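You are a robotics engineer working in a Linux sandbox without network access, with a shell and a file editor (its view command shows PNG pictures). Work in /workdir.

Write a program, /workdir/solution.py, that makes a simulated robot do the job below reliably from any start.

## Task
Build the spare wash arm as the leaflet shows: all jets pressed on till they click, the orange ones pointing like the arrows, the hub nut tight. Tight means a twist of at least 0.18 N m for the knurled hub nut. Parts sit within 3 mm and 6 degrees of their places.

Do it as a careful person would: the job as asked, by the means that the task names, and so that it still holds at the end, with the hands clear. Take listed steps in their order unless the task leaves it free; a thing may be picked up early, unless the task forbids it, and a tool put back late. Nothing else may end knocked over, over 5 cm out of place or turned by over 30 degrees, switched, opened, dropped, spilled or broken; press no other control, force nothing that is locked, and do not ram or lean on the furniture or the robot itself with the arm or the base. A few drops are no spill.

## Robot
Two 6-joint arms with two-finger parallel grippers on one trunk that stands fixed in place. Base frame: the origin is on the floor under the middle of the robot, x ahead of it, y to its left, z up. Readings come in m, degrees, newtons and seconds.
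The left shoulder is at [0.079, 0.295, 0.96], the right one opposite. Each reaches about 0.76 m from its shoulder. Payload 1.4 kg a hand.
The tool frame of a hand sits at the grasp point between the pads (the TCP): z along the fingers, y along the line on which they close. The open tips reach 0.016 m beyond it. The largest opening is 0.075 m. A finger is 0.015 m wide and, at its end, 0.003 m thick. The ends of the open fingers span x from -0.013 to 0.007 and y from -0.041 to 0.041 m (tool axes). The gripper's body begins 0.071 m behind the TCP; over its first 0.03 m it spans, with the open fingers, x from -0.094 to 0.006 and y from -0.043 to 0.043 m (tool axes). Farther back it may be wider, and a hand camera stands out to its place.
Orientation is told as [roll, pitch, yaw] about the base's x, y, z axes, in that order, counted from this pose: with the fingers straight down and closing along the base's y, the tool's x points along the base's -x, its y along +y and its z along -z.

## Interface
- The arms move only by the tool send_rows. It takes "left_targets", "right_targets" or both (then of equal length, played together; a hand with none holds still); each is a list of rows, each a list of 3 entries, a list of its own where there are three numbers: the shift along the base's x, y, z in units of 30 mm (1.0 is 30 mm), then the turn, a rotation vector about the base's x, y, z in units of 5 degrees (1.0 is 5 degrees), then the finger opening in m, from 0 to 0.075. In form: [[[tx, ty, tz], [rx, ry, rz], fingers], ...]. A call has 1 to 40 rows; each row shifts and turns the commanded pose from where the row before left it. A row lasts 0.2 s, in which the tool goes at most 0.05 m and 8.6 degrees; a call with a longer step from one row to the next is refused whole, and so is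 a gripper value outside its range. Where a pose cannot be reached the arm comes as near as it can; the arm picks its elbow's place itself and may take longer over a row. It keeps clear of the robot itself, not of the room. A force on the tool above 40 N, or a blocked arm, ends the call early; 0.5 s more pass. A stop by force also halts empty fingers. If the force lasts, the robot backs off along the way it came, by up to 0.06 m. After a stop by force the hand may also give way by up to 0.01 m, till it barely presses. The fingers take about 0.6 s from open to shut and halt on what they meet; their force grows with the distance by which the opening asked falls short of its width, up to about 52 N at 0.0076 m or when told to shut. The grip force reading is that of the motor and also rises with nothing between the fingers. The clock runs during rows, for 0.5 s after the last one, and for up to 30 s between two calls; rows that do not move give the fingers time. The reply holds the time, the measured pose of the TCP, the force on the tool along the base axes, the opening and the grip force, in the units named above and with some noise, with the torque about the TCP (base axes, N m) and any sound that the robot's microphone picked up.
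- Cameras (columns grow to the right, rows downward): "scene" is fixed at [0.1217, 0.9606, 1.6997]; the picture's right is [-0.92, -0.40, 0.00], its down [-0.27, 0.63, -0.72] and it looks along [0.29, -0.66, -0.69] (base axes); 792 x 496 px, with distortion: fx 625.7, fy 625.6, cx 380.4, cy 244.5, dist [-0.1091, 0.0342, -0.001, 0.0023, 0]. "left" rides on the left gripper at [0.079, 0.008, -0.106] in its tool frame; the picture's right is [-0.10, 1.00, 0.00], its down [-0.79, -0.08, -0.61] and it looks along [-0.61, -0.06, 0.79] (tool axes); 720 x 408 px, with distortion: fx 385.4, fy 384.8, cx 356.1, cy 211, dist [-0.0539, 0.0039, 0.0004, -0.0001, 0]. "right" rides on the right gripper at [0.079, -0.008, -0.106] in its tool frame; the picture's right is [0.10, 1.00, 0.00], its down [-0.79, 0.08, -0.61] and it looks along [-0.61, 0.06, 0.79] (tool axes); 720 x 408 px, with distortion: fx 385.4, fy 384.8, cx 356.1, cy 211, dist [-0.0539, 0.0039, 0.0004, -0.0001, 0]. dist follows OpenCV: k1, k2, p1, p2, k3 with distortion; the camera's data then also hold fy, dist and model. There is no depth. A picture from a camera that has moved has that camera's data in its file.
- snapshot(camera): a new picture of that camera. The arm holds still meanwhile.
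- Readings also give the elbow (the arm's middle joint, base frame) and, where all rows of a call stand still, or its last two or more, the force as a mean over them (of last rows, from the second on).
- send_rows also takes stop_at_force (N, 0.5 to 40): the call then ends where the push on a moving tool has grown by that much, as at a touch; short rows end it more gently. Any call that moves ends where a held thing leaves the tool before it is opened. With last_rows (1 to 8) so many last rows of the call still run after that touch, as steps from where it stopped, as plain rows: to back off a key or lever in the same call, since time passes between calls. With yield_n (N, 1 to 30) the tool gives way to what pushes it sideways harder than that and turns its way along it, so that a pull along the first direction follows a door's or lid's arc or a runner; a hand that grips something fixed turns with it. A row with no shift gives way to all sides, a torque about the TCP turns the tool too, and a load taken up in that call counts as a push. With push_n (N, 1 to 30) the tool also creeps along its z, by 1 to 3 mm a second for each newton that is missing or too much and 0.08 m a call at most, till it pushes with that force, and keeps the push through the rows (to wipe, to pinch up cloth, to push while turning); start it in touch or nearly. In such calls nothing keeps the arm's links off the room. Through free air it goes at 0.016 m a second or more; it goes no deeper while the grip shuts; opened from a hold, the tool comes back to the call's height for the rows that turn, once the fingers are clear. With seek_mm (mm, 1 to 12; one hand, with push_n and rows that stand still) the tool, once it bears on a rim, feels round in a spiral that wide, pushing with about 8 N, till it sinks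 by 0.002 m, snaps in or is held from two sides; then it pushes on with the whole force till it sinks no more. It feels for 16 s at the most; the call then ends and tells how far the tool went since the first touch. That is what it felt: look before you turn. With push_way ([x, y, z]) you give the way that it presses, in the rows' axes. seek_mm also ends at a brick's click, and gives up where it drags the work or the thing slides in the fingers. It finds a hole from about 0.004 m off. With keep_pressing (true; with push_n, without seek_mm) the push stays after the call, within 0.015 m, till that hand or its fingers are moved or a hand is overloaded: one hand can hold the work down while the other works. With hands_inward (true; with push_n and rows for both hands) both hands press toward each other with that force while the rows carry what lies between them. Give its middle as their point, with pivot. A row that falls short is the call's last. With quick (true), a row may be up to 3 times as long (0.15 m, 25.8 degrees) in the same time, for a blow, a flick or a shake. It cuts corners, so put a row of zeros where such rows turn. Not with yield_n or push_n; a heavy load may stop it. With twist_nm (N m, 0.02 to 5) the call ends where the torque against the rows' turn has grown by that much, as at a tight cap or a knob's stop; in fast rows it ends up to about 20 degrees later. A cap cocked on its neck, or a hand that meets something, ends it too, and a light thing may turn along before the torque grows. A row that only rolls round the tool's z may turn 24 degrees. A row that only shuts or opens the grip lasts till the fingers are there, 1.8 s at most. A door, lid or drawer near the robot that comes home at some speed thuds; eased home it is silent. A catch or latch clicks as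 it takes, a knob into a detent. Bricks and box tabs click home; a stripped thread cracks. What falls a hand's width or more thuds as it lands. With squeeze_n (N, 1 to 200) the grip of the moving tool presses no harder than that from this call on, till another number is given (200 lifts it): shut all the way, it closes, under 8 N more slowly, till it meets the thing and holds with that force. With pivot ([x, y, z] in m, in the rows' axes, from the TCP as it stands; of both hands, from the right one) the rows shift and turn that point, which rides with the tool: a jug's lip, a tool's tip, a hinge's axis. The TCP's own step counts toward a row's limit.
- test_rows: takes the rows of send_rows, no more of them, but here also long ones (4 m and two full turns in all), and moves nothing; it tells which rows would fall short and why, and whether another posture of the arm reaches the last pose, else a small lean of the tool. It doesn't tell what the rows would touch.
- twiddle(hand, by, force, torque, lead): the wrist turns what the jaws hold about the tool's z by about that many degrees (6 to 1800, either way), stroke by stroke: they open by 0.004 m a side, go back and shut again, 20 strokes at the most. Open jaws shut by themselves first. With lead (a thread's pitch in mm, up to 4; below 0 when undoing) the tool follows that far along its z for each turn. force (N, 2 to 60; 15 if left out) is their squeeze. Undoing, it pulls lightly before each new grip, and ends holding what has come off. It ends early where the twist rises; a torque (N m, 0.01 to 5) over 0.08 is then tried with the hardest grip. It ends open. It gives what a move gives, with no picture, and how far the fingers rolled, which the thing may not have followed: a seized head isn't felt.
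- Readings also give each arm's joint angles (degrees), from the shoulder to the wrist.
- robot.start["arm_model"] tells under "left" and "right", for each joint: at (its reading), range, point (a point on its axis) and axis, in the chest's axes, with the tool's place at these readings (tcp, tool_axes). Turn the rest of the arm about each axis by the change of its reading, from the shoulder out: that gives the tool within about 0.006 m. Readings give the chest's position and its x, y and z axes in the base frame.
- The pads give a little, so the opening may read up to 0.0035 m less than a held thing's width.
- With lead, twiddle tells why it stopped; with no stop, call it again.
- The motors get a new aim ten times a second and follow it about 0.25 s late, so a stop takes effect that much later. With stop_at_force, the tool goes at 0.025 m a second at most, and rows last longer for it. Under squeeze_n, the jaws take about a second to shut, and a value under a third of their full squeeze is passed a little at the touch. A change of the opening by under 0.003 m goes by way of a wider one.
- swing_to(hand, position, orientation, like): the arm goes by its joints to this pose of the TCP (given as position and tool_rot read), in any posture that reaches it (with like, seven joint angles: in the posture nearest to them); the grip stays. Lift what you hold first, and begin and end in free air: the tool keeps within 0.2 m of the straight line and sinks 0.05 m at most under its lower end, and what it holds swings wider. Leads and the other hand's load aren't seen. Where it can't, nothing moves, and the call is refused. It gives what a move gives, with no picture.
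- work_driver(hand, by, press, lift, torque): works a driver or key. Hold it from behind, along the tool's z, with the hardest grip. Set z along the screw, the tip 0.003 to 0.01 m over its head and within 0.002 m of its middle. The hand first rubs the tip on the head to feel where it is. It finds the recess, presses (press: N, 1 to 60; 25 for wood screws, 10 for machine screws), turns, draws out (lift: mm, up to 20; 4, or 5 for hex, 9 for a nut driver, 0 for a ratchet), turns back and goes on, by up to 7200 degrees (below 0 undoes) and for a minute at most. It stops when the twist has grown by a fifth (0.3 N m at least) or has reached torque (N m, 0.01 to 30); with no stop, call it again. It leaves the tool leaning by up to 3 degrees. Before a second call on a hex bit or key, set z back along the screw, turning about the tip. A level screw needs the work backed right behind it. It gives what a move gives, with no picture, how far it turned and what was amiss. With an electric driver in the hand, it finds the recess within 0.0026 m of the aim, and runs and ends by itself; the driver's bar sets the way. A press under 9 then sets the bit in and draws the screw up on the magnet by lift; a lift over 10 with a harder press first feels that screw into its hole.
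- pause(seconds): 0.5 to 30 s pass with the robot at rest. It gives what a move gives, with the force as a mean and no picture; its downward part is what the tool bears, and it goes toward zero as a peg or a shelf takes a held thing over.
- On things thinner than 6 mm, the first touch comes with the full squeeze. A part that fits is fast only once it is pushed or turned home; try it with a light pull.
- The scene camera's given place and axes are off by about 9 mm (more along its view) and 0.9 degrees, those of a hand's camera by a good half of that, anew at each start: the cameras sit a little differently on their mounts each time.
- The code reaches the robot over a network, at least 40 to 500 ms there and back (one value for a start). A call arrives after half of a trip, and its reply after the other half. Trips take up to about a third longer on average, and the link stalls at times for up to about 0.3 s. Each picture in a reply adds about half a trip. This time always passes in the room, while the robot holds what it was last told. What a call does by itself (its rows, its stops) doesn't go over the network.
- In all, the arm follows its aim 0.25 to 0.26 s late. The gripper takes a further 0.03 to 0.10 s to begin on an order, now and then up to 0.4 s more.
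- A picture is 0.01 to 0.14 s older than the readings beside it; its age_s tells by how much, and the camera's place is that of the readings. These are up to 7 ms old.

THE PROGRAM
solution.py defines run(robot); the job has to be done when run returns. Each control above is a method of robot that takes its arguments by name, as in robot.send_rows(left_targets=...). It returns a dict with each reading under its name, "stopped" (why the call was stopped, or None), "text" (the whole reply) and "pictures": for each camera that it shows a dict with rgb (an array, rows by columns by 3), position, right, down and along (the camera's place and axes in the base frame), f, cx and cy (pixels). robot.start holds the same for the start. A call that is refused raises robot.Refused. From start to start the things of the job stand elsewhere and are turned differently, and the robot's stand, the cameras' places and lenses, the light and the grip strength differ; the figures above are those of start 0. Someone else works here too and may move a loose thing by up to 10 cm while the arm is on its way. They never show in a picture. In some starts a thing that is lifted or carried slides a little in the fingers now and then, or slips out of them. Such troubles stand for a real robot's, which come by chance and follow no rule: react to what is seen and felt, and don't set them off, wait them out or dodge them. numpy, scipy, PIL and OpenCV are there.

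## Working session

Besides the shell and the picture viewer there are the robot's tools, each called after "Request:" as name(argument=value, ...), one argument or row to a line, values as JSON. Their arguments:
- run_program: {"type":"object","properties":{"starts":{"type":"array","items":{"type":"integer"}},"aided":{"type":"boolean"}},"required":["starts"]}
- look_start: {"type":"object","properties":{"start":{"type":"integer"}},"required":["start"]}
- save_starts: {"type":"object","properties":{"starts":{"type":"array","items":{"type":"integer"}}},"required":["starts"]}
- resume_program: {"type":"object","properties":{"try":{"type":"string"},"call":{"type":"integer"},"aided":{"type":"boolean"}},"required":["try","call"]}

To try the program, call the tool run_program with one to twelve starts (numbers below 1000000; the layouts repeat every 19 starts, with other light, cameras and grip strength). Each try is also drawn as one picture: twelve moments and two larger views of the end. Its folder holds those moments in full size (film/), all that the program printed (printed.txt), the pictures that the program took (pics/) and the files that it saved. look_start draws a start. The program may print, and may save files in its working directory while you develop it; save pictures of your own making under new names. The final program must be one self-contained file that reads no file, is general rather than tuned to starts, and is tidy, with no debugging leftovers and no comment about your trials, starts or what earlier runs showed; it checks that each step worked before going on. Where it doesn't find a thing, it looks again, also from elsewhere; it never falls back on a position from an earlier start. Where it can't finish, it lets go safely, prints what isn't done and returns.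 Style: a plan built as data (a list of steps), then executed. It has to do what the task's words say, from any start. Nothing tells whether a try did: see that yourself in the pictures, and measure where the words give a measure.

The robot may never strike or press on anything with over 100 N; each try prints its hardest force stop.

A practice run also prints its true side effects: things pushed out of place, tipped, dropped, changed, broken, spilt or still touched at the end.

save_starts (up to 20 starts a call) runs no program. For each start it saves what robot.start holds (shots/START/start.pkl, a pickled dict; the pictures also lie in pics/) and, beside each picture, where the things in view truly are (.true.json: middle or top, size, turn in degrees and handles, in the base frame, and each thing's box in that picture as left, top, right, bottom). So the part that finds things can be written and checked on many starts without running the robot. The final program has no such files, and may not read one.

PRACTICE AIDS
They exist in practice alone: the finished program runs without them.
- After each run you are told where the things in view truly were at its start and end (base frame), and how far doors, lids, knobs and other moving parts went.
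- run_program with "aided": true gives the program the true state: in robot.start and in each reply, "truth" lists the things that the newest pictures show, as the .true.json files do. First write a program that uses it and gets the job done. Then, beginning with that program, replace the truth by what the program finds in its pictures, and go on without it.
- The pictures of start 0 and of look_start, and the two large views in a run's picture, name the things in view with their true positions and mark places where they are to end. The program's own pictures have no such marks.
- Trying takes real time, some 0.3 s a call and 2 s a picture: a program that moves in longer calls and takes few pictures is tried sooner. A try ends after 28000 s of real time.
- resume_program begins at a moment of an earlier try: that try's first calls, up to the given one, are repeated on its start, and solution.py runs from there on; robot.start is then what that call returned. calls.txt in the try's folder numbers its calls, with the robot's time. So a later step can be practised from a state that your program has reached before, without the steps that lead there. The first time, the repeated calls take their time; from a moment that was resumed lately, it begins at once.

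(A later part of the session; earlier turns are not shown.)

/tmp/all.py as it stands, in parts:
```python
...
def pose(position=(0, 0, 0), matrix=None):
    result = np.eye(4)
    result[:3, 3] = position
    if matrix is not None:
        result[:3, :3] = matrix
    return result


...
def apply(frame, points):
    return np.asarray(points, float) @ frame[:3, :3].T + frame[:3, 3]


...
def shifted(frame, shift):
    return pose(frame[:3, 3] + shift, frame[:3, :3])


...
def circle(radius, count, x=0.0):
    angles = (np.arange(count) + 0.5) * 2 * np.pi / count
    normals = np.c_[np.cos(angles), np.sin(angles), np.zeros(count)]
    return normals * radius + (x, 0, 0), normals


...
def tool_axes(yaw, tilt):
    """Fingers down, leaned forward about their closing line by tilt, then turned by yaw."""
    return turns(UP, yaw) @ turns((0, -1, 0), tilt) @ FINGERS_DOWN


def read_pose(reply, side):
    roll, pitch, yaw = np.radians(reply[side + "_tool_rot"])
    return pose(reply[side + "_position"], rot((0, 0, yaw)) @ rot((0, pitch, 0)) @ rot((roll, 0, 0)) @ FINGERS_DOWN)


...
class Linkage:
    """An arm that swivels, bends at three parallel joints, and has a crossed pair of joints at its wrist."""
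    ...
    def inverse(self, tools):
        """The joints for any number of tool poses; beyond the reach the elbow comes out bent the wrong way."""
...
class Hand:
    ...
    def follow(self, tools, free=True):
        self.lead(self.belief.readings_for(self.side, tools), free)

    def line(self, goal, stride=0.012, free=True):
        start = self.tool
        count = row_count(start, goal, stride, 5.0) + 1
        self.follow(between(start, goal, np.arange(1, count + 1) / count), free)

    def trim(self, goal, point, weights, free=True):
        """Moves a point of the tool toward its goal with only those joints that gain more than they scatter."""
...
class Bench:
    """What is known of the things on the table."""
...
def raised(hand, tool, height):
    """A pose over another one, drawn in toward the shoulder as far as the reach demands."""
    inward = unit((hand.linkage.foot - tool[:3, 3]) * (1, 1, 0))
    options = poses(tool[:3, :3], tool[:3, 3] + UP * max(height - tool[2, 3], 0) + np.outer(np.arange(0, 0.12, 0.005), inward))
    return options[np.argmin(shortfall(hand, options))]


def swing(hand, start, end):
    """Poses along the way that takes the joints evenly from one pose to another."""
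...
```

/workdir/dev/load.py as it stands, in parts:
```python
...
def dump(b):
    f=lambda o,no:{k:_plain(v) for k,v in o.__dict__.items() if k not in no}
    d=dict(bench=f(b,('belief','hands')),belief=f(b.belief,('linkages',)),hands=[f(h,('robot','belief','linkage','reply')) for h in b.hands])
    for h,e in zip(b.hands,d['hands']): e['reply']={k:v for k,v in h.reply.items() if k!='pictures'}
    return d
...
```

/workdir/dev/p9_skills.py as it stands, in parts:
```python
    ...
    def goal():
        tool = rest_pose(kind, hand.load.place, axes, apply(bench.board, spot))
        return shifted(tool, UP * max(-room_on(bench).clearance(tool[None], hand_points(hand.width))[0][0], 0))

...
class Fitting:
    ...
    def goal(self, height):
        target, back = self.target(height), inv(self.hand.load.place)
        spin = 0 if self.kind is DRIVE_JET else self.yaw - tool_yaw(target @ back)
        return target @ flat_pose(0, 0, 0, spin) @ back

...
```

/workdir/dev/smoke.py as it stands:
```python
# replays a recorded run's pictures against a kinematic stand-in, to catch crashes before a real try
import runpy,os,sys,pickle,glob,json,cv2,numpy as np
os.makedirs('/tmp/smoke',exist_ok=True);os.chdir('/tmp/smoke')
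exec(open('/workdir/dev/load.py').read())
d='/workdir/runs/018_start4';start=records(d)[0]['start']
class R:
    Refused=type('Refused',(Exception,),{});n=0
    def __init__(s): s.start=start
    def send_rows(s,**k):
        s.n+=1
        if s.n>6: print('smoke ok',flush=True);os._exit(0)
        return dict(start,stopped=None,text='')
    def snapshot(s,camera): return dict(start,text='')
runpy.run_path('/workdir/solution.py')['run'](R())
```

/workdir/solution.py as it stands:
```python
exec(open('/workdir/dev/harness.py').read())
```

View /tmp/a.png

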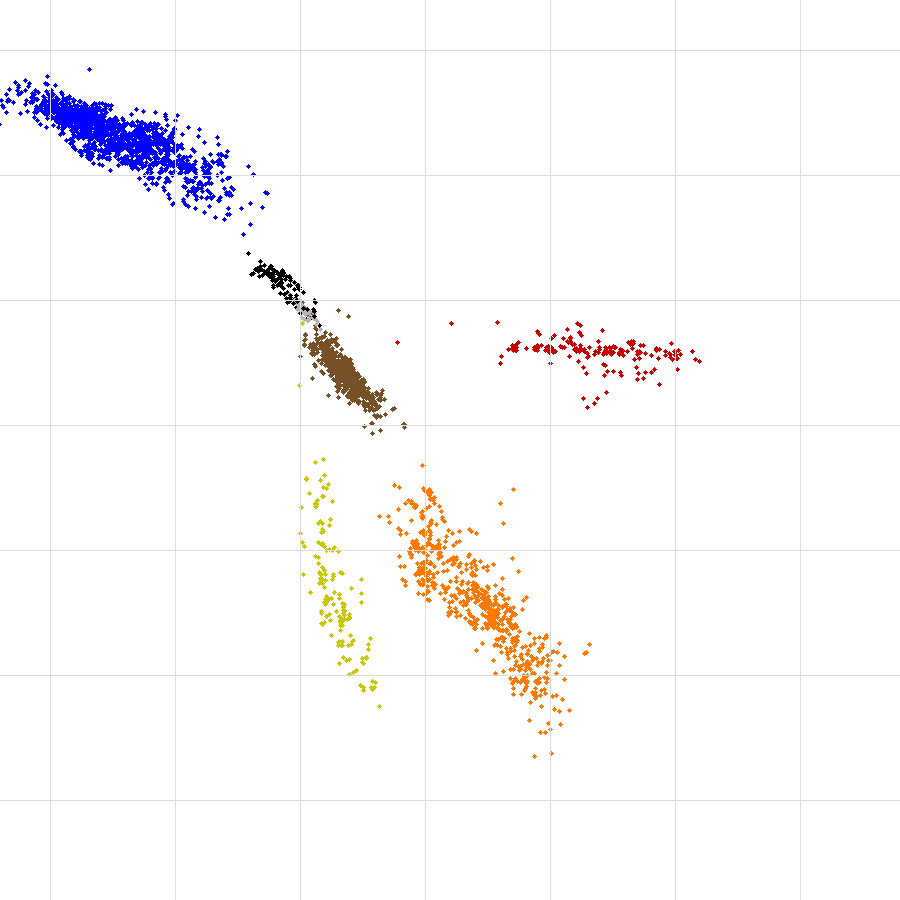

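```bash
cd /workdir/runs; sed -n '/put on the slip/,$p' 020_start34/log.txt | grep -v look_at | head -50 | cut -c1-150;  python - <<'E'
import cv2,glob,numpy as np
fs=['020_start34/o0250','020_start34/o0348','020_start26/o0329','020_start26/o0347','020_start26/o0379','020_start19/o0281']
ims=[cv2.resize(cv2.imread(glob.glob(f+'*')[0])[:700,300:1200],None,fx=.55,fy=.55,interpolation=cv2.INTER_AREA) for f in fs]
cv2.imwrite('/tmp/a.png',np.vstack([np.hstack(ims[i:i+3]) for i in (0,3)]))
E
```

```text
put on the slip ring [216 calls 367s cpu 60]
  pick 216 left slip ring flat 0.80 [328.41  36.71 746.28] h0 cost 1.4 y-50 t-0 -> y-20 t-0 False
    width 0.0385
         225 ['go'] [  1.72   0.01  75.61   0.06  -0.19 119.74] F [-0.3 -0.5  0.3]
      look 226 [  0.04   0.05  75.72   0.11  -0.39 119.72] true ['[0.0 0.0 96] y-43 T0']
         227 ['line'] [  0.25  -0.14  55.81   0.01   0.49 119.91] F [ 0.9 -1.2  1. ]
      look 228 [ -0.03  -0.83  55.15   0.03   0.47 119.86] true ['[0.0 -1.0 76] y-43 T1']
         229 ['trim'] [  0.1   -0.3   54.79  -0.03   0.39 119.52] F [ 0.3 -0.3  0.8]
         230 ['trim'] [  0.56   1.25  48.42   0.03  -0.09 119.21] F [1.1 0.6 1.6]
      look 231 [ -0.02   0.58  47.99   0.03   0.09 119.19] true ['[0.0 0.0 68] y-44 T0']
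    lined 231 [ -0.02   0.58  47.99   0.03   0.09 119.19] inhand [ 0.35 -0.23  0.29 -0.24 -0.11 -0.  ]
         232 ['trim'] [ -0.57  -1.54  43.63  -0.07   0.92 119.63] F [-2.   0.9  2.3]
         233 ['lean_on'] [ -0.5   -1.39  43.32  -0.05   0.84 119.64] F [-0.8  0.1  3.9]
         234 ['lean_on'] [ -0.47  -1.3   43.07  -0.06   0.84 119.63] F [ 0.5 -0.8  6.1]
         235 ['lean_on'] [ -0.3   -1.31  42.84  -0.13   0.86 119.59] F [ 1.3 -0.8  8.3]
         236 ['line'] [ -1.49  -4.73  55.16  -0.13   1.78 120.21] F [ 1.1 -1.  -1.2]
      look 237 [ -1.79  -4.76  54.95  -0.08   1.69 120.2 ] true ['[-2.0 -5.0 75] y-43 T2']
         238 ['trim'] [ -0.88  -1.99  54.18  -0.09   1.   119.81] F [ 1.9 -1.   0.6]
         239 ['trim'] [ -1.61  -3.5   49.15  -0.15   1.77 119.82] F [-2.6  0.7  0.1]
      look 240 [ -1.58  -3.44  49.49  -0.06   1.62 119.87] true ['[-2.0 -4.0 70] y-43 T2']
         241 ['trim'] [ -0.52  -1.31  50.75  -0.04   1.09 119.9 ] F [-1.2  0.8  0.3]
         242 ['trim'] [  0.05  -0.55  48.45  -0.08   0.85 119.93] F [-0.7 -0.4 -0.1]
    lined 242 [  0.05  -0.55  48.45  -0.08   0.85 119.93] inhand [ 0.34 -0.22  0.32 -0.31 -0.21 -0.  ]
         243 ['trim'] [  0.23   0.8   42.16   0.02   0.63 119.67] F [-1.1  0.2 -0.1]
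         244 ['lean_on'] [  0.15   0.54  36.19  -0.04   0.99 119.64] F [ 0.8 -0.9  0.5]
         245 ['line'] [  0.48  -0.13  -0.    -0.04   0.5  120.14] F [ 0.4 -1.3  2.1]
         246 ['lean_on'] [  0.56   0.11  -0.4   -0.03   0.4  120.13] F [ 0.5 -0.6  4.5]
    pressed True [ 0.11 -0.56 -0.4 ] y-20 t-1 120.1 F 4.5
         247 ['relax'] [  0.22  -0.61  -0.49  -0.02   0.4  120.13] F [0.3 0.2 1.3]
    inspect 250 slip ring [ 0.4   0.17  4.64 -0.11  0.08  0.  ] 16.0 ['[0.0 -1.0 20] y-43 T0']
  TROUBLE 250 the slip ring does not sit on its place
    inspect 254 slip ring [ 0.24  0.43  4.55 -0.15  0.01  0.  ] 16.0 ['[0.0 -1.0 20] y-43 T0']
         261 ['line'] [ 0.19 -0.1   3.59 -0.07 -0.06 -0.03] F [ 2.2 -0.9  0.7]
         262 ['lean_on'] [ 0.17 -0.01  3.19  0.02 -0.09 -0.06] F [ 1.6 -1.1  2.6]
         263 ['lean_on'] [ 0.08 -0.24  2.59  0.02 -0.09 -0.04] F [ 2.  -0.9  3.3]
         264 ['lean_on'] [ 0.09 -0.15  2.39  0.03 -0.1  -0.08] F [0.9 0.1 4.7]
         265 ['lean_on'] [ 0.12 -0.1   2.26  0.04 -0.1  -0.07] F [ 2.7 -0.9  8.4]
         266 ['lean_on'] [ 0.16  0.04  1.8   0.12 -0.12 -0.02] F [ 1.9 -0.6  9.8]
    pressed True [ 0.04 -0.16  1.8 ] y-10 t0 -0.0 F 9.8
         267 ['relax'] [-0.09 -0.53  2.99  0.12 -0.12 -0.04] F [ 0.6  1.  -0.1]
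    inspect 270 slip ring [-0.04  0.19  4.63 -0.18  0.03 -0.  ] 16.0 ['[-1.0 -1.0 20] y-43 T0']
  TROUBLE 270 the slip ring does not sit on its place
    inspect 274 slip ring [-0.02  0.3   4.75 -0.15  0.02  0.  ] 16.0 ['[-1.0 -1.0 20] y-43 T0']
         281 ['line'] [ 0.31  0.2   3.31  0.01 -0.07 -0.01] F [ 1.7 -1.   2.4]
         282 ['lean_on'] [ 0.32  0.23  3.    0.02 -0.07 -0.01] F [ 2.1 -0.9  4.6]
         283 ['lean_on'] [ 0.24  0.36  2.81  0.04 -0.08 -0.01] F [ 2.  -2.1  6.3]
         284 ['lean_on'] [ 0.24  0.47  2.63  0.04 -0.08 -0.01] F [ 3.  -2.   8.6]
         285 ['lean_on'] [ 0.14  0.65  2.46  0.05 -0.08 -0.01] F [ 1.9 -2.  10.5]
         286 ['lean_on'] [ 0.12  0.7   1.93  0.13 -0.1  -0.  ] F [ 2.6 -1.2 10.4]
    pressed True [ 0.7  -0.12  1.93] y-10 t0 -0.0 F 10.4
```

View /tmp/a.png

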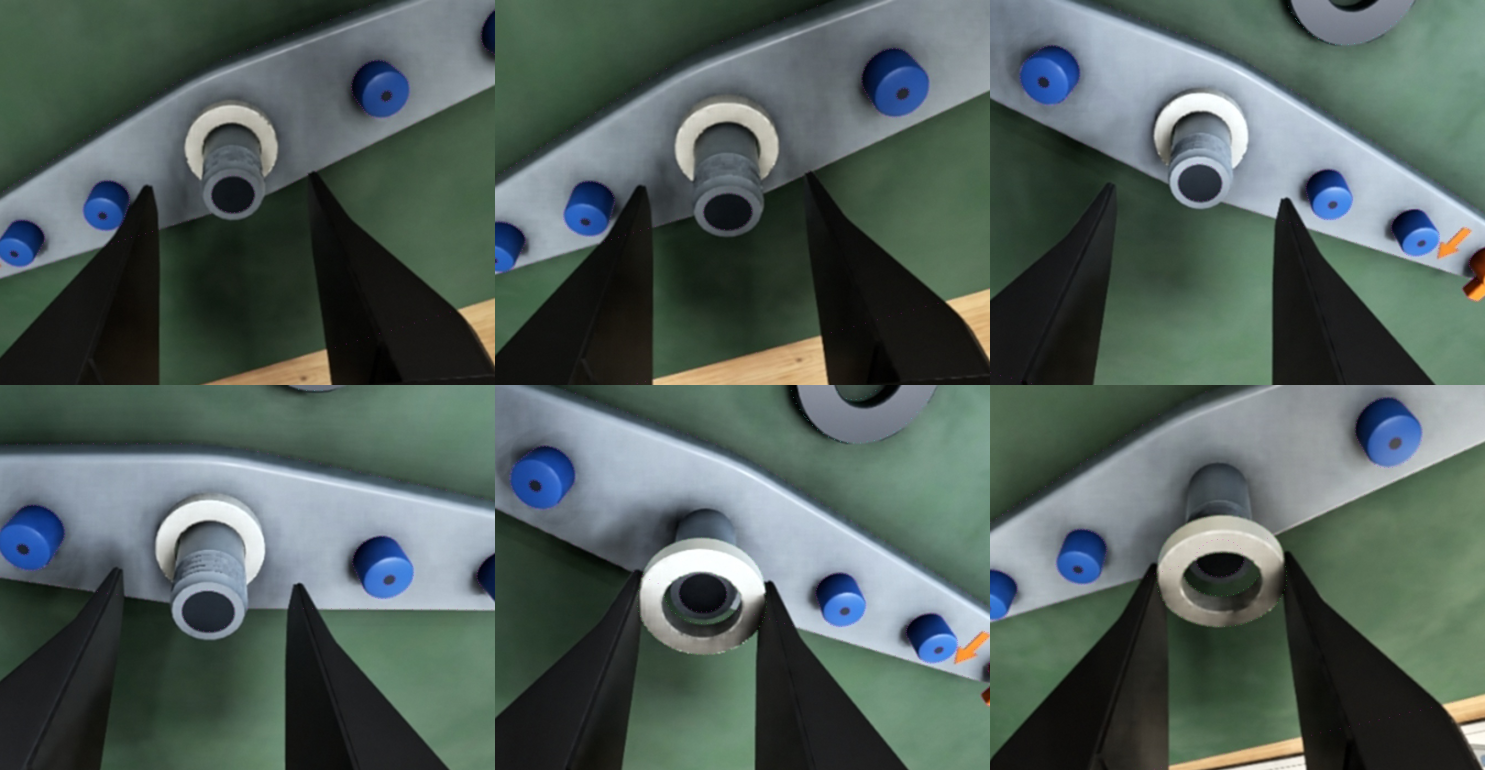

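```bash
cd /workdir/runs; show(){ awk -v a=$2 -v b=$3 '{ if (match($0,/^ +(look |lined )?[0-9]+ /)) {split($0,f," "); n=(f[1]+0>0)?f[1]:f[2]} if (n>=a && n<=b) print }' 020_start$1/log.txt | cut -c1-135; echo; }; show 19 265 282; show 26 362 380; show 20 78 122
```

```text
         272 ['go'] [-0.91 -1.45 73.38 -0.65  0.18 70.04] F [-1.5  1.  -0.9]
      look 273 [-0.95 -1.78 71.87 -0.78  0.28 70.09] true ['[-1.0 -1.0 92] y88 T1']
         274 ['line'] [ 0.06  1.33 60.62 -0.04 -0.44 70.07] F [-0.5 -0.2 -0.5]
      look 275 [-0.64  1.64 60.24  0.   -0.27 70.12] true ['[-1.0 2.0 80] y88 T0']
         276 ['trim'] [-0.34 -0.3  55.47 -0.56  0.18 71.25] F [-0.8 -0.4 -0.2]
         277 ['trim'] [-0.23 -0.15 49.4  -0.79  0.54 71.21] F [-1.2 -0.5 -0.2]
      look 278 [-0.53 -0.13 48.97 -0.84  0.6  71.13] true ['[-1.0 0.0 69] y89 T1']
    lined 278 [-0.53 -0.13 48.97 -0.84  0.6  71.13] inhand [-0.16 -0.04 -0.14 -0.21  0.03 -0.  ]
         279 ['trim'] [-0.15  0.22 41.01 -1.03  0.85 71.36] F [-1.1  0.2  0.3]
         280 ['lean_on'] [ 0.16  0.9  38.73 -1.04  0.87 71.31] F [-0.5  0.4 -0.5]
         281 ['line'] [ 0.49  0.79 27.37 -0.32 -0.17 70.51] F [ 0.9  0.5 14.2]
    pressed False [ 0.78 -0.5  27.37] y-21 t10 70.5 F 14.2
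  TROUBLE 281 the slip ring stuck on the hub
         282 ['relax'] [ 0.76  1.08 28.17 -0.32 -0.28 70.5 ] F [0.2 0.6 1.2]

         368 ['go'] [ 1.58  0.46 74.24  0.04 -0.03 89.91] F [-3.1 -1.5 -0.6]
      look 369 [ 1.27  0.4  73.53  0.35 -0.17 89.89] true ['[1.0 0.0 93] y185 T0']
         370 ['line'] [ 0.24  1.33 59.29  0.27 -0.15 89.96] F [0.3 0.1 0.2]
      look 371 [ 0.63  0.56 58.61  0.2  -0.02 89.92] true ['[1.0 0.0 79] y185 T0']
         372 ['trim'] [-0.08  1.63 53.42  0.31 -0.13 89.36] F [-1.  -0.8  0.8]
         373 ['trim'] [ 0.72 -1.46 48.04 -0.57  0.32 89.14] F [-1.1  0.2 -0.4]
      look 374 [ 0.77 -1.97 47.14 -0.57  0.49 89.14] true ['[1.0 -2.0 67] y185 T1']
         375 ['trim'] [ 0.14  0.26 44.27 -0.16  0.25 89.17] F [ 1.4  2.1 -0.3]
    lined 375 [ 0.14  0.26 44.27 -0.16  0.25 89.17] inhand [ 0.22  0.14  0.11  0.18 -0.19 -0.  ]
         376 ['trim'] [ 0.23 -0.3  39.51 -0.36  0.35 89.06] F [-1.4 -0.7 -0.2]
         377 ['lean_on'] [ 0.17 -0.35 35.64 -0.56  0.45 89.  ] F [-1.  -0.5  0.3]
         378 ['line'] [ 0.25  0.36 25.89  0.47  0.   89.63] F [ 0.7  0.2 12.2]
         379 ['lean_on'] [ 0.34  0.53 25.72  0.46 -0.05 89.61] F [ 1.9  0.3 14.3]
    pressed False [ 0.53 -0.34 25.72] y20 t0 89.6 F 14.3
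  TROUBLE 379 the slip ring stuck on the hub
         380 ['relax'] [ 1.09 -1.95 14.64 -0.43  0.4  89.58] F [ 0.9  0.6 -0.2]

      look 78 [ 1.41  2.76 19.25 -0.01 -0.46 81.03] true ['[-117.0 2.0 44] y177 T0']
         79 ['trim'] [ 1.28  1.76 12.44 -0.29 -0.02 81.  ] F [-1.7  0.4 -0.3]
         80 ['trim'] [ 0.43  0.29 15.63 -0.4   0.46 80.62] F [ 2.4 -1.1  0.5]
    lined 80 [ 0.43  0.29 15.63 -0.4   0.46 80.62] inhand [-0.17  0.24  0.1   0.02 -0.02  0.  ]
         81 ['trim'] [ 1.96  3.13  7.2  -0.3   0.11 80.62] F [-1.4  0.8  0.6]
         82 ['lean_on'] [ 2.12  3.49  6.89 -0.25  0.   80.61] F [-4.9  1.4  4. ]
         83 ['lean_on'] [ 2.18  3.6   6.74 -0.25  0.01 80.61] F [-1.9  1.2  3.7]
         84 ['lean_on'] [ 2.64  4.8   6.5  -0.09 -0.29 80.62] F [-0.8 -0.5  5. ]
         85 ['line'] [ 0.78  0.72 20.73 -0.09 -0.11 80.81] F [0.6 0.2 0.5]
      look 86 [ 0.55  0.87 21.03 -0.1  -0.06 80.87] true ['[-117.0 3.0 45] y177 T0']
         87 ['trim'] [ 1.22  1.84 20.07 -0.06 -0.29 80.8 ] F [-0.3 -0.1  0.8]
         88 ['trim'] [ 1.09  1.32 15.92 -0.22 -0.01 80.81] F [-0.5 -0.6  0.7]
      look 89 [ 1.15  1.93 16.43 -0.13 -0.13 80.84] true ['[-116.0 4.0 41] y177 T0']
         90 ['trim'] [ 0.96  1.8  13.3  -0.21  0.13 80.87] F [-1.6 -0.4  0. ]
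         91 ['trim'] [ 1.01  1.89 14.59 -0.23  0.15 80.84] F [ 0.5 -0.1  0.3]
         92 ['trim'] [ 1.94  3.22 12.38 -0.24  0.01 80.83] F [-2.   1.6  0.2]
         93 ['trim'] [ 0.73  0.88 11.66 -0.51  0.75 80.69] F [-1.6  0.3 -0.1]
         94 ['trim'] [ 0.86  1.17 12.76 -0.51  0.75 80.57] F [-2.6  1.1 -0.7]
    lined 94 [ 0.86  1.17 12.76 -0.51  0.75 80.57] inhand [-0.17  0.23  0.1   0.01 -0.04 -0.  ]
         95 ['trim'] [ 1.83  3.31  7.18 -0.44  0.61 80.59] F [-3.2  1.   2.9]
         96 ['lean_on'] [ 2.17  4.17  7.01 -0.33  0.41 80.6 ] F [ 0.7 -0.2  5.2]
         97 ['lean_on'] [ 2.38  4.64  6.75 -0.27  0.31 80.59] F [ 0.  -0.4  6.5]
         98 ['lean_on'] [ 2.55  5.26  5.76 -0.15  0.11 80.62] F [ 0.5 -0.1  6.4]
         99 ['line'] [ 1.97  1.24 19.29  0.05 -0.25 80.8 ] F [ 3.5  0.1 -0.2]
      look 100 [ 1.51  1.07 19.21  0.08 -0.16 80.89] true ['[-117.0 3.0 44] y177 T0']
         101 ['trim'] [ 1.38  2.22 18.28  0.41 -0.27 80.17] F [-3.1  0.7  0.1]
         102 ['trim'] [ 1.98  3.42 12.72  0.37 -0.23 80.14] F [ 1.2 -0.3  1.4]
      look 103 [ 1.93  3.67 12.6   0.35 -0.15 80.1 ] true ['[-117.0 5.0 37] y176 T0']
         104 ['trim'] [ 1.44  1.92 12.56  0.12  0.14 80.1 ] F [-0.8  0.3 -0.4]
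         105 ['trim'] [ 0.48  0.87 12.33  0.11  0.5  79.81] F [-3.9  0.8 -0.1]
    lined 105 [ 0.48  0.87 12.33  0.11  0.5  79.81] inhand [-0.16  0.2   0.04  0.   -0.02 -0.  ]
         106 ['trim'] [ 2.43  4.26 11.33  0.35 -0.24 79.85] F [-1.2 -0.7  1.1]
         107 ['lean_on'] [ 2.68  4.83  6.96  0.36 -0.27 79.88] F [-0.3  0.1  3.2]
         108 ['lean_on'] [ 2.86  5.29  6.77  0.41 -0.36 79.89] F [0.8 0.4 4.8]
         109 ['lean_on'] [ 3.15  6.    6.35  0.51 -0.55 79.89] F [1.  0.4 5.3]
         110 ['line'] [ 0.36  0.06 17.19 -0.04 -0.2  80.83] F [ 2.8 -1.1 -0.8]
      look 111 [ 0.71  0.03 17.41  0.01 -0.2  80.85] true ['[-115.0 0.0 42] y176 T0']
         112 ['trim'] [ 0.77  0.77 16.33  0.24 -0.34 80.3 ] F [-2.2  1.4 -0.6]
         113 ['trim'] [ 1.14  1.5  14.87  0.3  -0.47 80.26] F [-2.6  1.   0.9]
      look 114 [ 1.09  1.59 14.94  0.28 -0.41 80.2 ] true ['[-115.0 1.0 39] y176 T0']
         115 ['trim'] [ 1.61  3.16 13.48  0.43 -0.61 80.22] F [-0.4 -0.4  0.3]
         116 ['trim'] [ 0.33  0.4  14.24  0.09  0.13 80.24] F [-2.1  2.1  0.2]
    lined 116 [ 0.33  0.4  14.24  0.09  0.13 80.24] inhand [-0.18  0.2   0.08  0.01 -0.03 -0.  ]
         117 ['trim'] [ 2.15  3.44  7.15  0.2  -0.38 80.35] F [-1.7  2.   0.7]
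         118 ['lean_on'] [ 3.16  5.31  6.94  0.4  -0.88 80.32] F [0.4 0.  0.5]
         119 ['lean_on'] [ 3.26  5.58  6.72  0.4  -0.88 80.35] F [-0.6  0.1  3.4]
         120 ['lean_on'] [ 3.63  6.44  6.36  0.51 -1.09 80.32] F [-0.7  0.2  5.6]
  TROUBLE 120 the round jet did not go on
         121 ['relax'] [ 4.53  7.9   8.78  0.58 -1.36 80.32] F [ 1.5 -0.3  0.1]
         122 ['line'] [-1.29 -4.93 59.55  0.58 -1.4  80.29] F [ 1.6 -0.7 -1.1]
    inspect 132 round jet None 16.0 []
    inspect 132 round jet None 19.2 []
    inspect 132 round jet None 22.4 []
    inspect 132 round jet None 24.0 []
  pick 132 left round jet flat 0.96 [485.41  27.86 747.81] h-0 cost 1.8 y-30 t20 -> y-21 t20 False
    width 0.0177
```

```bash
cd /workdir/runs/020_start20; ls | head -20; sed -n '80,83p' calls.txt | cut -c1-600; wc calls.txt; cd ..; for d in 020_*; do echo $d $(grep -c lined $d/log.txt) $(grep -c pressed $d/log.txt) $(grep -c "\['trim'\]" $d/log.txt); done
```

```text
calls.txt
film
film.png
log.txt
o0120_trouble.jpg
o0254_trouble.jpg
o0372_trouble.jpg
o0499_trouble.jpg
o0531_trouble.jpg
o0535_trouble.jpg
o0539_trouble.jpg
o0543_trouble.jpg
o0547_trouble.jpg
o0551_trouble.jpg
o0555_trouble.jpg
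o0559_trouble.jpg
pics
printed.txt
solution.py
states.pkl
80 150.5 s send_rows
81 151.8 s send_rows
82 153.2 s send_rows
83 154.5 s send_rows
  561  2244 12055 calls.txt
020_start19 11 11 44
020_start20 20 10 85
020_start21 10 10 39
020_start26 13 13 56
020_start27 12 10 42
020_start29 15 9 72
020_start32 13 9 55
020_start33 11 10 53
020_start34 9 14 35
020_start36 10 9 37
020_start4 17 10 79
020_start54 23 9 119
```

```bash
cd /workdir/dev; cat > exp2.py <<'E'
exec(open('/workdir/dev/load.py').read())
REC=[];rng=np.random.default_rng(1)
class Spy:
    def __init__(s,robot):
        s.robot=robot;s.start=robot.start;s.Refused=robot.Refused;s.cmd={k:read_pose(robot.start,k) for k in('left','right')};s.L={k:Linkage(robot.start,k) for k in s.cmd};s.tag=''
    def send_rows(s,**k):
        side='left' if 'left_targets' in k else 'right';path=[]
        for sh,tu,_ in k[side+'_targets']:
            c=s.cmd[side];s.cmd[side]=pose(c[:3,3]+np.array(sh)*.03,rot(np.radians(np.array(tu)*5))@c[:3,:3]);path.append(s.L[side].inverse(s.cmd[side]))
        r=s.robot.send_rows(**k);REC.append(dict(side=side,cmd=np.array(path),q=s.L[side].inverse(read_pose(r,side)),tag=s.tag,stop=r['stopped'],t=r['time_s'],F=r[side+'_ft_force']));return r
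def run(robot):
    spy=Spy(robot);b=Bench(spy);errs=[]
    for h in b.hands:
        for n in range(5):
            r,a,t=((.5,.1,15),(.56,.35,25),(.45,.5,0),(.57,0,30),(.52,.25,20))[n]
            p=h.linkage.foot*(1,1,0)+(r*np.cos(a),-h.sign*r*np.sin(a),0.84);g=pose(p,tool_axes(-h.sign*a,np.radians(t)));g=raised(h,g,0.84);goal=lambda z:shifted(g,UP*z)
            spy.tag='go';h.follow(swing(h,h.tool,goal(.03)))
            for rep in range(2):
                spy.tag='line';h.line(goal(.014),.008);spy.tag='trim'
                for z in (.009,.005,.004,-.005):
                    h.trim(goal(z),UP*.01,CENTRING);e=(apply(h.tool,UP*.01)-apply(goal(z),UP*.01))*1e3;errs.append(np.hypot(*e[:2]))
        h.follow(swing(h,h.tool,pose((0.27,h.sign*0.36,0.98),tool_axes(0,0))))
    e=np.reshape(errs,(-1,4));print('rms',np.sqrt((e**2).mean(0)),'>1.5',(e>1.5).mean(0))
    pickle.dump(REC,open('rec.pkl','wb'))
E
echo "exec(open('/workdir/dev/exp2.py').read())" > ../solution.py; python smoke.py
```

```text
smoke ok
```

Request:
run_program(
  starts=[54,20,29,21,36],
  aided=true,
)

```text
start 54: the program ran to its end; ended at 192 s after 112 calls; force stops 0; side effects: none; picture: runs/021_start54/film.png
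truly, at the start (base frame, m): drive jet middle [0.636, 0.241, 0.756], turned -133.0 degrees; slip ring middle [0.541, 0.352, 0.744], turned 159.0 degrees; bearing collar middle [0.473, 0.069, 0.754], turned -9.0 degrees; hub seal middle [0.511, 0.184, 0.752], turned 127.0 degrees; round jet middle [0.476, 0.132, 0.756], turned 84.0 degrees; round jet middle [0.589, 0.298, 0.748], turned -60.0 degrees; round jet middle [0.555, 0.057, 0.756], turned -148.0 degrees; round jet middle [0.457, 0.005, 0.756], turned -52.0 degrees; drive jet middle [0.466, -0.194, 0.756], turned 86.0 degrees; knurled hub nut middle [0.589, -0.286, 0.754], turned 165.0 degrees; green work board middle [0.63, 0.0, 0.744], turned -90.0 degrees
truly, at the end (base frame, m): drive jet middle [0.636, 0.241, 0.756], turned -133.0 degrees; slip ring middle [0.541, 0.352, 0.744], turned 159.0 degrees; bearing collar middle [0.473, 0.069, 0.754], turned -9.0 degrees; hub seal middle [0.511, 0.184, 0.752], turned 127.0 degrees; round jet middle [0.476, 0.132, 0.756], turned 84.0 degrees; round jet middle [0.589, 0.298, 0.748], turned -60.0 degrees; round jet middle [0.555, 0.057, 0.756], turned -148.0 degrees; round jet middle [0.457, 0.005, 0.756], turned -52.0 degrees; drive jet middle [0.466, -0.194, 0.756], turned 86.0 degrees; knurled hub nut middle [0.589, -0.286, 0.754], turned 165.0 degrees
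rms [1.51 1.28 1.06 1.59] >1.5 [0.3  0.2  0.15 0.25]

start 20: the program ran to its end; ended at 183 s after 112 calls; force stops 0; side effects: none; picture: runs/021_start20/film.png
truly, at the start (base frame, m): drive jet middle [0.386, 0.209, 0.756], turned -176.0 degrees; slip ring middle [0.369, 0.07, 0.752], turned 112.0 degrees; bearing collar middle [0.491, 0.108, 0.754], turned -83.0 degrees; hub seal middle [0.449, -0.325, 0.752], turned 162.0 degrees; round jet middle [0.534, 0.242, 0.749], turned -177.0 degrees; round jet middle [0.505, -0.097, 0.756], turned -102.0 degrees; round jet middle [0.564, -0.328, 0.756], turned 115.0 degrees; round jet middle [0.473, -0.162, 0.756], turned 88.0 degrees; drive jet middle [0.536, -0.385, 0.748], turned -149.0 degrees; knurled hub nut middle [0.36, -0.321, 0.756], turned 44.0 degrees; green work board middle [0.53, -0.05, 0.744], turned -90.0 degrees; spare wash arm middle [0.565, -0.05, 0.778], turned -90.0 degrees
truly, at the end (base frame, m): drive jet middle [0.386, 0.209, 0.756], turned -176.0 degrees; slip ring middle [0.369, 0.07, 0.752], turned 112.0 degrees; bearing collar middle [0.491, 0.108, 0.754], turned -83.0 degrees; hub seal middle [0.449, -0.325, 0.752], turned 162.0 degrees; round jet middle [0.534, 0.242, 0.749], turned -177.0 degrees; round jet middle [0.505, -0.097, 0.756], turned -102.0 degrees; round jet middle [0.564, -0.328, 0.756], turned 115.0 degrees; round jet middle [0.473, -0.162, 0.756], turned 88.0 degrees; drive jet middle [0.536, -0.385, 0.748], turned -149.0 degrees; knurled hub nut middle [0.36, -0.321, 0.756], turned 44.0 degrees
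rms [1.3  1.06 1.26 1.5 ] >1.5 [0.25 0.15 0.2  0.25]

start 29: the program ran to its end; ended at 181 s after 112 calls; force stops 0; side effects: none; picture: runs/021_start29/film.png
truly, at the start (base frame, m): drive jet middle [0.336, 0.095, 0.748], turned -23.0 degrees; slip ring middle [0.361, 0.17, 0.752], turned 141.0 degrees; bearing collar middle [0.372, 0.288, 0.754], turned 164.0 degrees; hub seal middle [0.399, 0.034, 0.752], turned 31.0 degrees; round jet middle [0.513, 0.293, 0.756], turned -70.0 degrees; round jet middle [0.564, 0.388, 0.748], turned -155.0 degrees; round jet middle [0.506, -0.053, 0.756], turned -179.0 degrees; round jet middle [0.398, -0.115, 0.756], turned -89.0 degrees; drive jet middle [0.385, -0.181, 0.756], turned -131.0 degrees; knurled hub nut middle [0.382, -0.237, 0.754], turned -1.0 degrees; green work board middle [0.53, 0.05, 0.744], turned -90.0 degrees; spare wash arm middle [0.565, 0.05, 0.778], turned -90.0 degrees
truly, at the end (base frame, m): drive jet middle [0.336, 0.095, 0.748], turned -23.0 degrees; slip ring middle [0.361, 0.17, 0.752], turned 141.0 degrees; bearing collar middle [0.372, 0.288, 0.754], turned 164.0 degrees; hub seal middle [0.399, 0.034, 0.752], turned 31.0 degrees; round jet middle [0.513, 0.293, 0.756], turned -70.0 degrees; round jet middle [0.564, 0.388, 0.748], turned -155.0 degrees; round jet middle [0.506, -0.053, 0.756], turned -179.0 degrees; round jet middle [0.398, -0.115, 0.756], turned -89.0 degrees; drive jet middle [0.385, -0.181, 0.756], turned -131.0 degrees; knurled hub nut middle [0.382, -0.237, 0.754], turned -1.0 degrees
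rms [0.97 0.97 1.15 1.02] >1.5 [0.1  0.15 0.2  0.2 ]

start 21: the program ran to its end; ended at 173 s after 112 calls; force stops 0; side effects: none; picture: runs/021_start21/film.png
truly, at the start (base frame, m): drive jet middle [0.413, 0.227, 0.756], turned 71.0 degrees; slip ring middle [0.467, 0.116, 0.752], turned 89.0 degrees; bearing collar middle [0.527, 0.288, 0.752], turned -36.0 degrees; hub seal middle [0.444, 0.042, 0.752], turned -93.0 degrees; round jet middle [0.461, 0.266, 0.756], turned -100.0 degrees; round jet middle [0.388, 0.031, 0.751], turned -50.0 degrees; round jet middle [0.416, -0.331, 0.748], turned -54.0 degrees; round jet middle [0.423, -0.231, 0.756], turned -164.0 degrees; drive jet middle [0.515, -0.122, 0.756], turned 122.0 degrees; knurled hub nut middle [0.526, 0.061, 0.756], turned 1.0 degrees; green work board middle [0.58, 0.0, 0.744], turned -90.0 degrees; spare wash arm middle [0.615, 0.0, 0.778], turned -90.0 degrees
truly, at the end (base frame, m): drive jet middle [0.413, 0.227, 0.756], turned 71.0 degrees; slip ring middle [0.467, 0.116, 0.752], turned 89.0 degrees; bearing collar middle [0.527, 0.288, 0.752], turned -36.0 degrees; hub seal middle [0.444, 0.042, 0.752], turned -93.0 degrees; round jet middle [0.461, 0.266, 0.756], turned -100.0 degrees; round jet middle [0.388, 0.031, 0.751], turned -50.0 degrees; round jet middle [0.416, -0.331, 0.748], turned -54.0 degrees; round jet middle [0.423, -0.231, 0.756], turned -164.0 degrees; drive jet middle [0.515, -0.122, 0.756], turned 122.0 degrees; knurled hub nut middle [0.526, 0.061, 0.756], turned 1.0 degrees
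rms [1.15 1.35 1.14 1.81] >1.5 [0.25 0.3  0.25 0.25]

start 36: the program ran to its end; ended at 163 s after 112 calls; force stops 0; side effects: none; picture: runs/021_start36/film.png
truly, at the start (base frame, m): drive jet middle [0.408, 0.35, 0.756], turned -178.0 degrees; slip ring middle [0.551, 0.427, 0.744], turned 114.0 degrees; bearing collar middle [0.408, 0.065, 0.754], turned -16.0 degrees; hub seal middle [0.447, 0.179, 0.752], turned 155.0 degrees; round jet middle [0.451, 0.349, 0.756], turned 110.0 degrees; round jet middle [0.553, -0.007, 0.756], turned -172.0 degrees; round jet middle [0.413, 0.125, 0.756], turned 133.0 degrees; round jet middle [0.446, -0.172, 0.756], turned -40.0 degrees; drive jet middle [0.57, -0.139, 0.756], turned -163.0 degrees; knurled hub nut middle [0.489, -0.057, 0.756], turned 31.0 degrees; green work board middle [0.58, 0.1, 0.744], turned -90.0 degrees; spare wash arm middle [0.615, 0.1, 0.778], turned -90.0 degrees
truly, at the end (base frame, m): drive jet middle [0.408, 0.35, 0.756], turned -178.0 degrees; slip ring middle [0.551, 0.427, 0.744], turned 114.0 degrees; bearing collar middle [0.408, 0.065, 0.754], turned -16.0 degrees; hub seal middle [0.447, 0.179, 0.752], turned 155.0 degrees; round jet middle [0.451, 0.349, 0.756], turned 110.0 degrees; round jet middle [0.553, -0.007, 0.756], turned -172.0 degrees; round jet middle [0.413, 0.125, 0.756], turned 133.0 degrees; round jet middle [0.446, -0.172, 0.756], turned -40.0 degrees; drive jet middle [0.57, -0.139, 0.756], turned -163.0 degrees; knurled hub nut middle [0.489, -0.057, 0.756], turned 31.0 degrees
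rms [1.12 1.79 0.75 1.18] >1.5 [0.15 0.5  0.05 0.25]
```

```bash
cd /workdir/dev; cat > t38.py <<'E'
import pickle,numpy as np,glob
np.set_printoptions(precision=2,suppress=True,linewidth=200)
R=pickle.load(open('/workdir/runs/021_start20/rec.pkl','rb'))
for a,b in list(zip(R,R[1:]))[10:33]:
    print(b['tag'][:4].ljust(4),len(b['cmd']),' | '.join(f'{np.degrees(b["cmd"][-1,j]-a["q"][j]):6.2f} {np.degrees(b["q"][j]-a["q"][j]):6.2f} {np.degrees(b["cmd"][-1,j]-b["q"][j]):5.2f}' for j in range(5)))
E
python t38.py
```

```text
go   8  14.77  14.76  0.00 |   5.60   4.28  1.32 | -16.02 -13.98 -2.04 |  -0.73  -1.59  0.87 |   0.45   0.02  0.43
line 5  -0.79  -0.49 -0.30 |   1.52   0.55  0.97 |   1.67   1.17  0.50 |  -2.19  -1.61 -0.57 |   0.14  -0.16  0.30
trim 3  -0.10   0.04 -0.14 |   1.92   0.73  1.19 |  -0.40  -0.14 -0.25 |  -0.44  -0.39 -0.05 |   0.06  -0.02  0.07
trim 3  -0.10  -0.04 -0.07 |   1.65   0.31  1.34 |  -0.40   0.88 -1.28 |   0.27  -0.49  0.75 |   0.06  -0.07  0.13
trim 3  -0.10   0.07 -0.17 |   0.32  -0.00  0.33 |  -0.38   0.29 -0.67 |  -0.34  -0.60  0.25 |   0.06   0.29 -0.23
trim 3  -0.11  -0.04 -0.06 |   2.09   1.05  1.04 |  -0.41   0.13 -0.54 |  -0.44  -0.37 -0.08 |   0.05  -0.13  0.18
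line 6  -0.47  -0.21 -0.26 |  -2.83  -1.62 -1.21 |  -0.78  -0.10 -0.69 |   1.46   1.23  0.24 |   0.54   0.38  0.15
trim 3  -0.07   0.11 -0.18 |   0.05  -0.00  0.05 |  -0.32   0.13 -0.45 |  -0.78  -0.73 -0.05 |  -0.04  -0.00 -0.04
trim 3  -0.07   0.02 -0.09 |   0.04   0.01  0.03 |  -0.32  -0.02 -0.30 |   0.21  -0.10  0.31 |  -0.04  -0.05  0.01
trim 3  -0.07  -0.01 -0.06 |   1.06   0.04  1.02 |  -0.30   0.23 -0.53 |   0.21  -0.26  0.47 |  -0.04  -0.01 -0.03
trim 3  -0.07   0.05 -0.12 |   2.10   0.67  1.43 |  -0.29   0.15 -0.45 |  -0.67  -1.12  0.45 |  -0.04   0.03 -0.07
go   8   9.07   8.92  0.15 |  -3.61  -2.67 -0.93 |  -2.03  -0.96 -1.07 |  30.40  29.63  0.76 |  -0.23  -0.36  0.13
line 5  -0.14  -0.10 -0.04 |  -1.02  -0.13 -0.89 |   3.18   3.01  0.16 |  -3.52  -3.28 -0.24 |   0.03   0.00  0.03
trim 3  -0.07  -0.06 -0.01 |   1.22   0.22  1.00 |  -0.20   0.54 -0.73 |  -0.52  -1.06  0.53 |   0.00  -0.01  0.01
trim 3  -0.07  -0.02 -0.05 |   1.25   0.21  1.04 |  -0.19   0.15 -0.34 |   0.43   0.34  0.10 |   0.01   0.00  0.00
trim 3  -0.07   0.02 -0.10 |   1.21   0.22  0.99 |  -0.19   0.08 -0.27 |  -0.42  -0.10 -0.32 |   0.00   0.00  0.00
trim 3  -0.07   0.04 -0.11 |   2.09   0.81  1.28 |  -0.19  -0.05 -0.15 |  -1.06  -1.06 -0.00 |   0.00  -0.00  0.01
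line 5  -0.14  -0.14  0.01 |  -2.21  -1.11 -1.10 |  -1.34  -0.74 -0.60 |   2.44   2.05  0.39 |   0.02   0.00  0.02
trim 3  -0.07   0.01 -0.08 |   0.06   0.04  0.02 |  -0.16   0.35 -0.51 |  -0.60  -0.69  0.09 |  -0.00  -0.00 -0.00
trim 3  -0.07   0.01 -0.08 |   1.20   0.50  0.70 |  -0.15  -0.27  0.12 |  -0.42  -0.22 -0.20 |  -0.00  -0.00  0.00
trim 3  -0.07   0.04 -0.12 |   1.00   0.30  0.69 |  -0.15   0.33 -0.48 |   0.25   0.07  0.18 |  -0.00   0.01 -0.01
trim 3  -0.07   0.03 -0.11 |   1.59   0.96  0.63 |  -0.14   0.15 -0.28 |  -1.00  -0.81 -0.19 |   0.00   0.00 -0.00
go   13 -29.18 -28.95 -0.22 |  -5.57  -4.34 -1.23 |   2.44   2.58 -0.14 | -29.52 -29.14 -0.37 |  -0.01   0.32 -0.32
```

```bash
cd /workdir/dev; cat > t39.py <<'E'
import pickle,numpy as np,glob,cv2
from scipy.optimize import least_squares
np.set_printoptions(precision=2,suppress=True,linewidth=200)
im=np.full((800,1500,3),255,np.uint8);RES=[]
for d in sorted(glob.glob('/workdir/runs/021_*')):
  R=pickle.load(open(d+'/rec.pkl','rb'))
  for side in('left','right'):
    S=[r for r in R if r['side']==side];P=[(a,b) for a,b in zip(S,S[1:])];grp=np.cumsum([b['tag']=='go' for a,b in P]);k=np.array([b['tag']!='go' for a,b in P])
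    u=np.degrees([b['cmd'][-1]-a['q'] for a,b in P])[k];dq=np.degrees([b['q']-a['q'] for a,b in P])[k];grp=grp[k];out=[];res=[]
    for j in range(5):
        f=lambda v:(lambda x:np.sign(x)*np.maximum(abs(x)-v[0],0))(u[:,j]-v[1+grp])-dq[:,j]
        v=least_squares(f,np.r_[.3,[np.mean((u-dq)[grp==g,j]) for g in range(5)]]).x;out.append(f'{v[0]:.2f} b{v[1:].mean():.2f}±{v[1:].std():.2f} r{f(v).std():.2f}');res.append(f(v))
        for x,y in zip(u[:,j]-v[1+grp],dq[:,j]): cv2.circle(im,(int(250+500*(j%3)+100*np.clip(x,-2.4,2.4)),int(200+400*(j//3)-100*np.clip(y,-1.9,1.9))),2,(200,0,0),-1)
    RES.append(np.array(res).T);print(d[-7:],side[0],' | '.join(out))
for j in range(5): cx,cy=250+500*(j%3),200+400*(j//3);cv2.line(im,(cx-240,cy),(cx+240,cy),0);cv2.line(im,(cx,cy-190),(cx,cy+190),0)
cv2.imwrite('/tmp/a.png',im);RES=np.vstack(RES);print(np.corrcoef(RES.T));print('lag',[np.corrcoef(RES[1:,j],RES[:-1,j])[0,1].round(2) for j in range(5)])
E
python t39.py
```

```text
start20 l 0.08 b-0.07±0.09 r0.06 | 1.04 b-0.02±0.12 r0.21 | 0.52 b-0.11±0.19 r0.26 | 0.19 b0.15±0.05 r0.25 | 0.26 b-0.03±0.08 r0.09
start20 r 0.10 b-0.07±0.08 r0.05 | 1.09 b-0.05±0.09 r0.20 | 0.19 b-0.14±0.09 r0.28 | 0.20 b0.10±0.09 r0.21 | 0.23 b-0.07±0.09 r0.06
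start21 l 0.74 b-0.02±0.38 r0.06 | 0.96 b-0.33±0.11 r0.20 | 0.23 b0.56±0.28 r0.36 | 0.14 b-0.34±0.09 r0.26 | 0.18 b0.03±0.04 r0.07
start21 r 0.27 b0.06±0.15 r0.07 | 1.07 b-0.39±0.14 r0.20 | 0.12 b0.49±0.37 r0.27 | 0.14 b-0.33±0.24 r0.23 | 0.23 b0.04±0.11 r0.08
start29 l 0.40 b-0.03±0.23 r0.05 | 0.99 b-0.10±0.07 r0.19 | 0.37 b0.17±0.13 r0.21 | 0.22 b0.06±0.06 r0.20 | 0.32 b-0.17±0.09 r0.06
start29 r 0.23 b-0.00±0.16 r0.05 | 0.98 b0.06±0.11 r0.14 | 0.33 b-0.23±0.26 r0.23 | 0.16 b0.04±0.07 r0.24 | 0.22 b0.03±0.04 r0.06
start36 l 0.11 b-0.02±0.07 r0.06 | 1.02 b-0.28±0.07 r0.20 | 0.26 b0.25±0.33 r0.21 | 0.30 b-0.08±0.18 r0.24 | 0.24 b0.03±0.14 r0.07
start36 r 0.24 b-0.03±0.14 r0.05 | 1.05 b0.05±0.08 r0.18 | 0.26 b-0.20±0.26 r0.23 | 0.17 b0.06±0.10 r0.27 | 0.34 b0.07±0.04 r0.10
start54 l 0.11 b-0.01±0.11 r0.06 | 1.04 b-0.31±0.11 r0.19 | 0.35 b0.28±0.28 r0.39 | 0.32 b-0.10±0.17 r0.33 | 0.40 b-0.15±0.06 r0.08
start54 r 0.64 b-0.19±0.35 r0.06 | 1.09 b-0.17±0.08 r0.20 | 0.16 b-0.01±0.19 r0.27 | 0.14 b-0.04±0.13 r0.26 | 0.42 b0.16±0.16 r0.06
[[ 1.    0.03 -0.03  0.01  0.21]
 [ 0.03  1.   -0.33  0.42 -0.17]
 [-0.03 -0.33  1.   -0.67 -0.02]
 [ 0.01  0.42 -0.67  1.   -0.04]
 [ 0.21 -0.17 -0.02 -0.04  1.  ]]
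lag [np.float64(0.01), np.float64(-0.05), np.float64(-0.08), np.float64(-0.1), np.float64(-0.11)]
```

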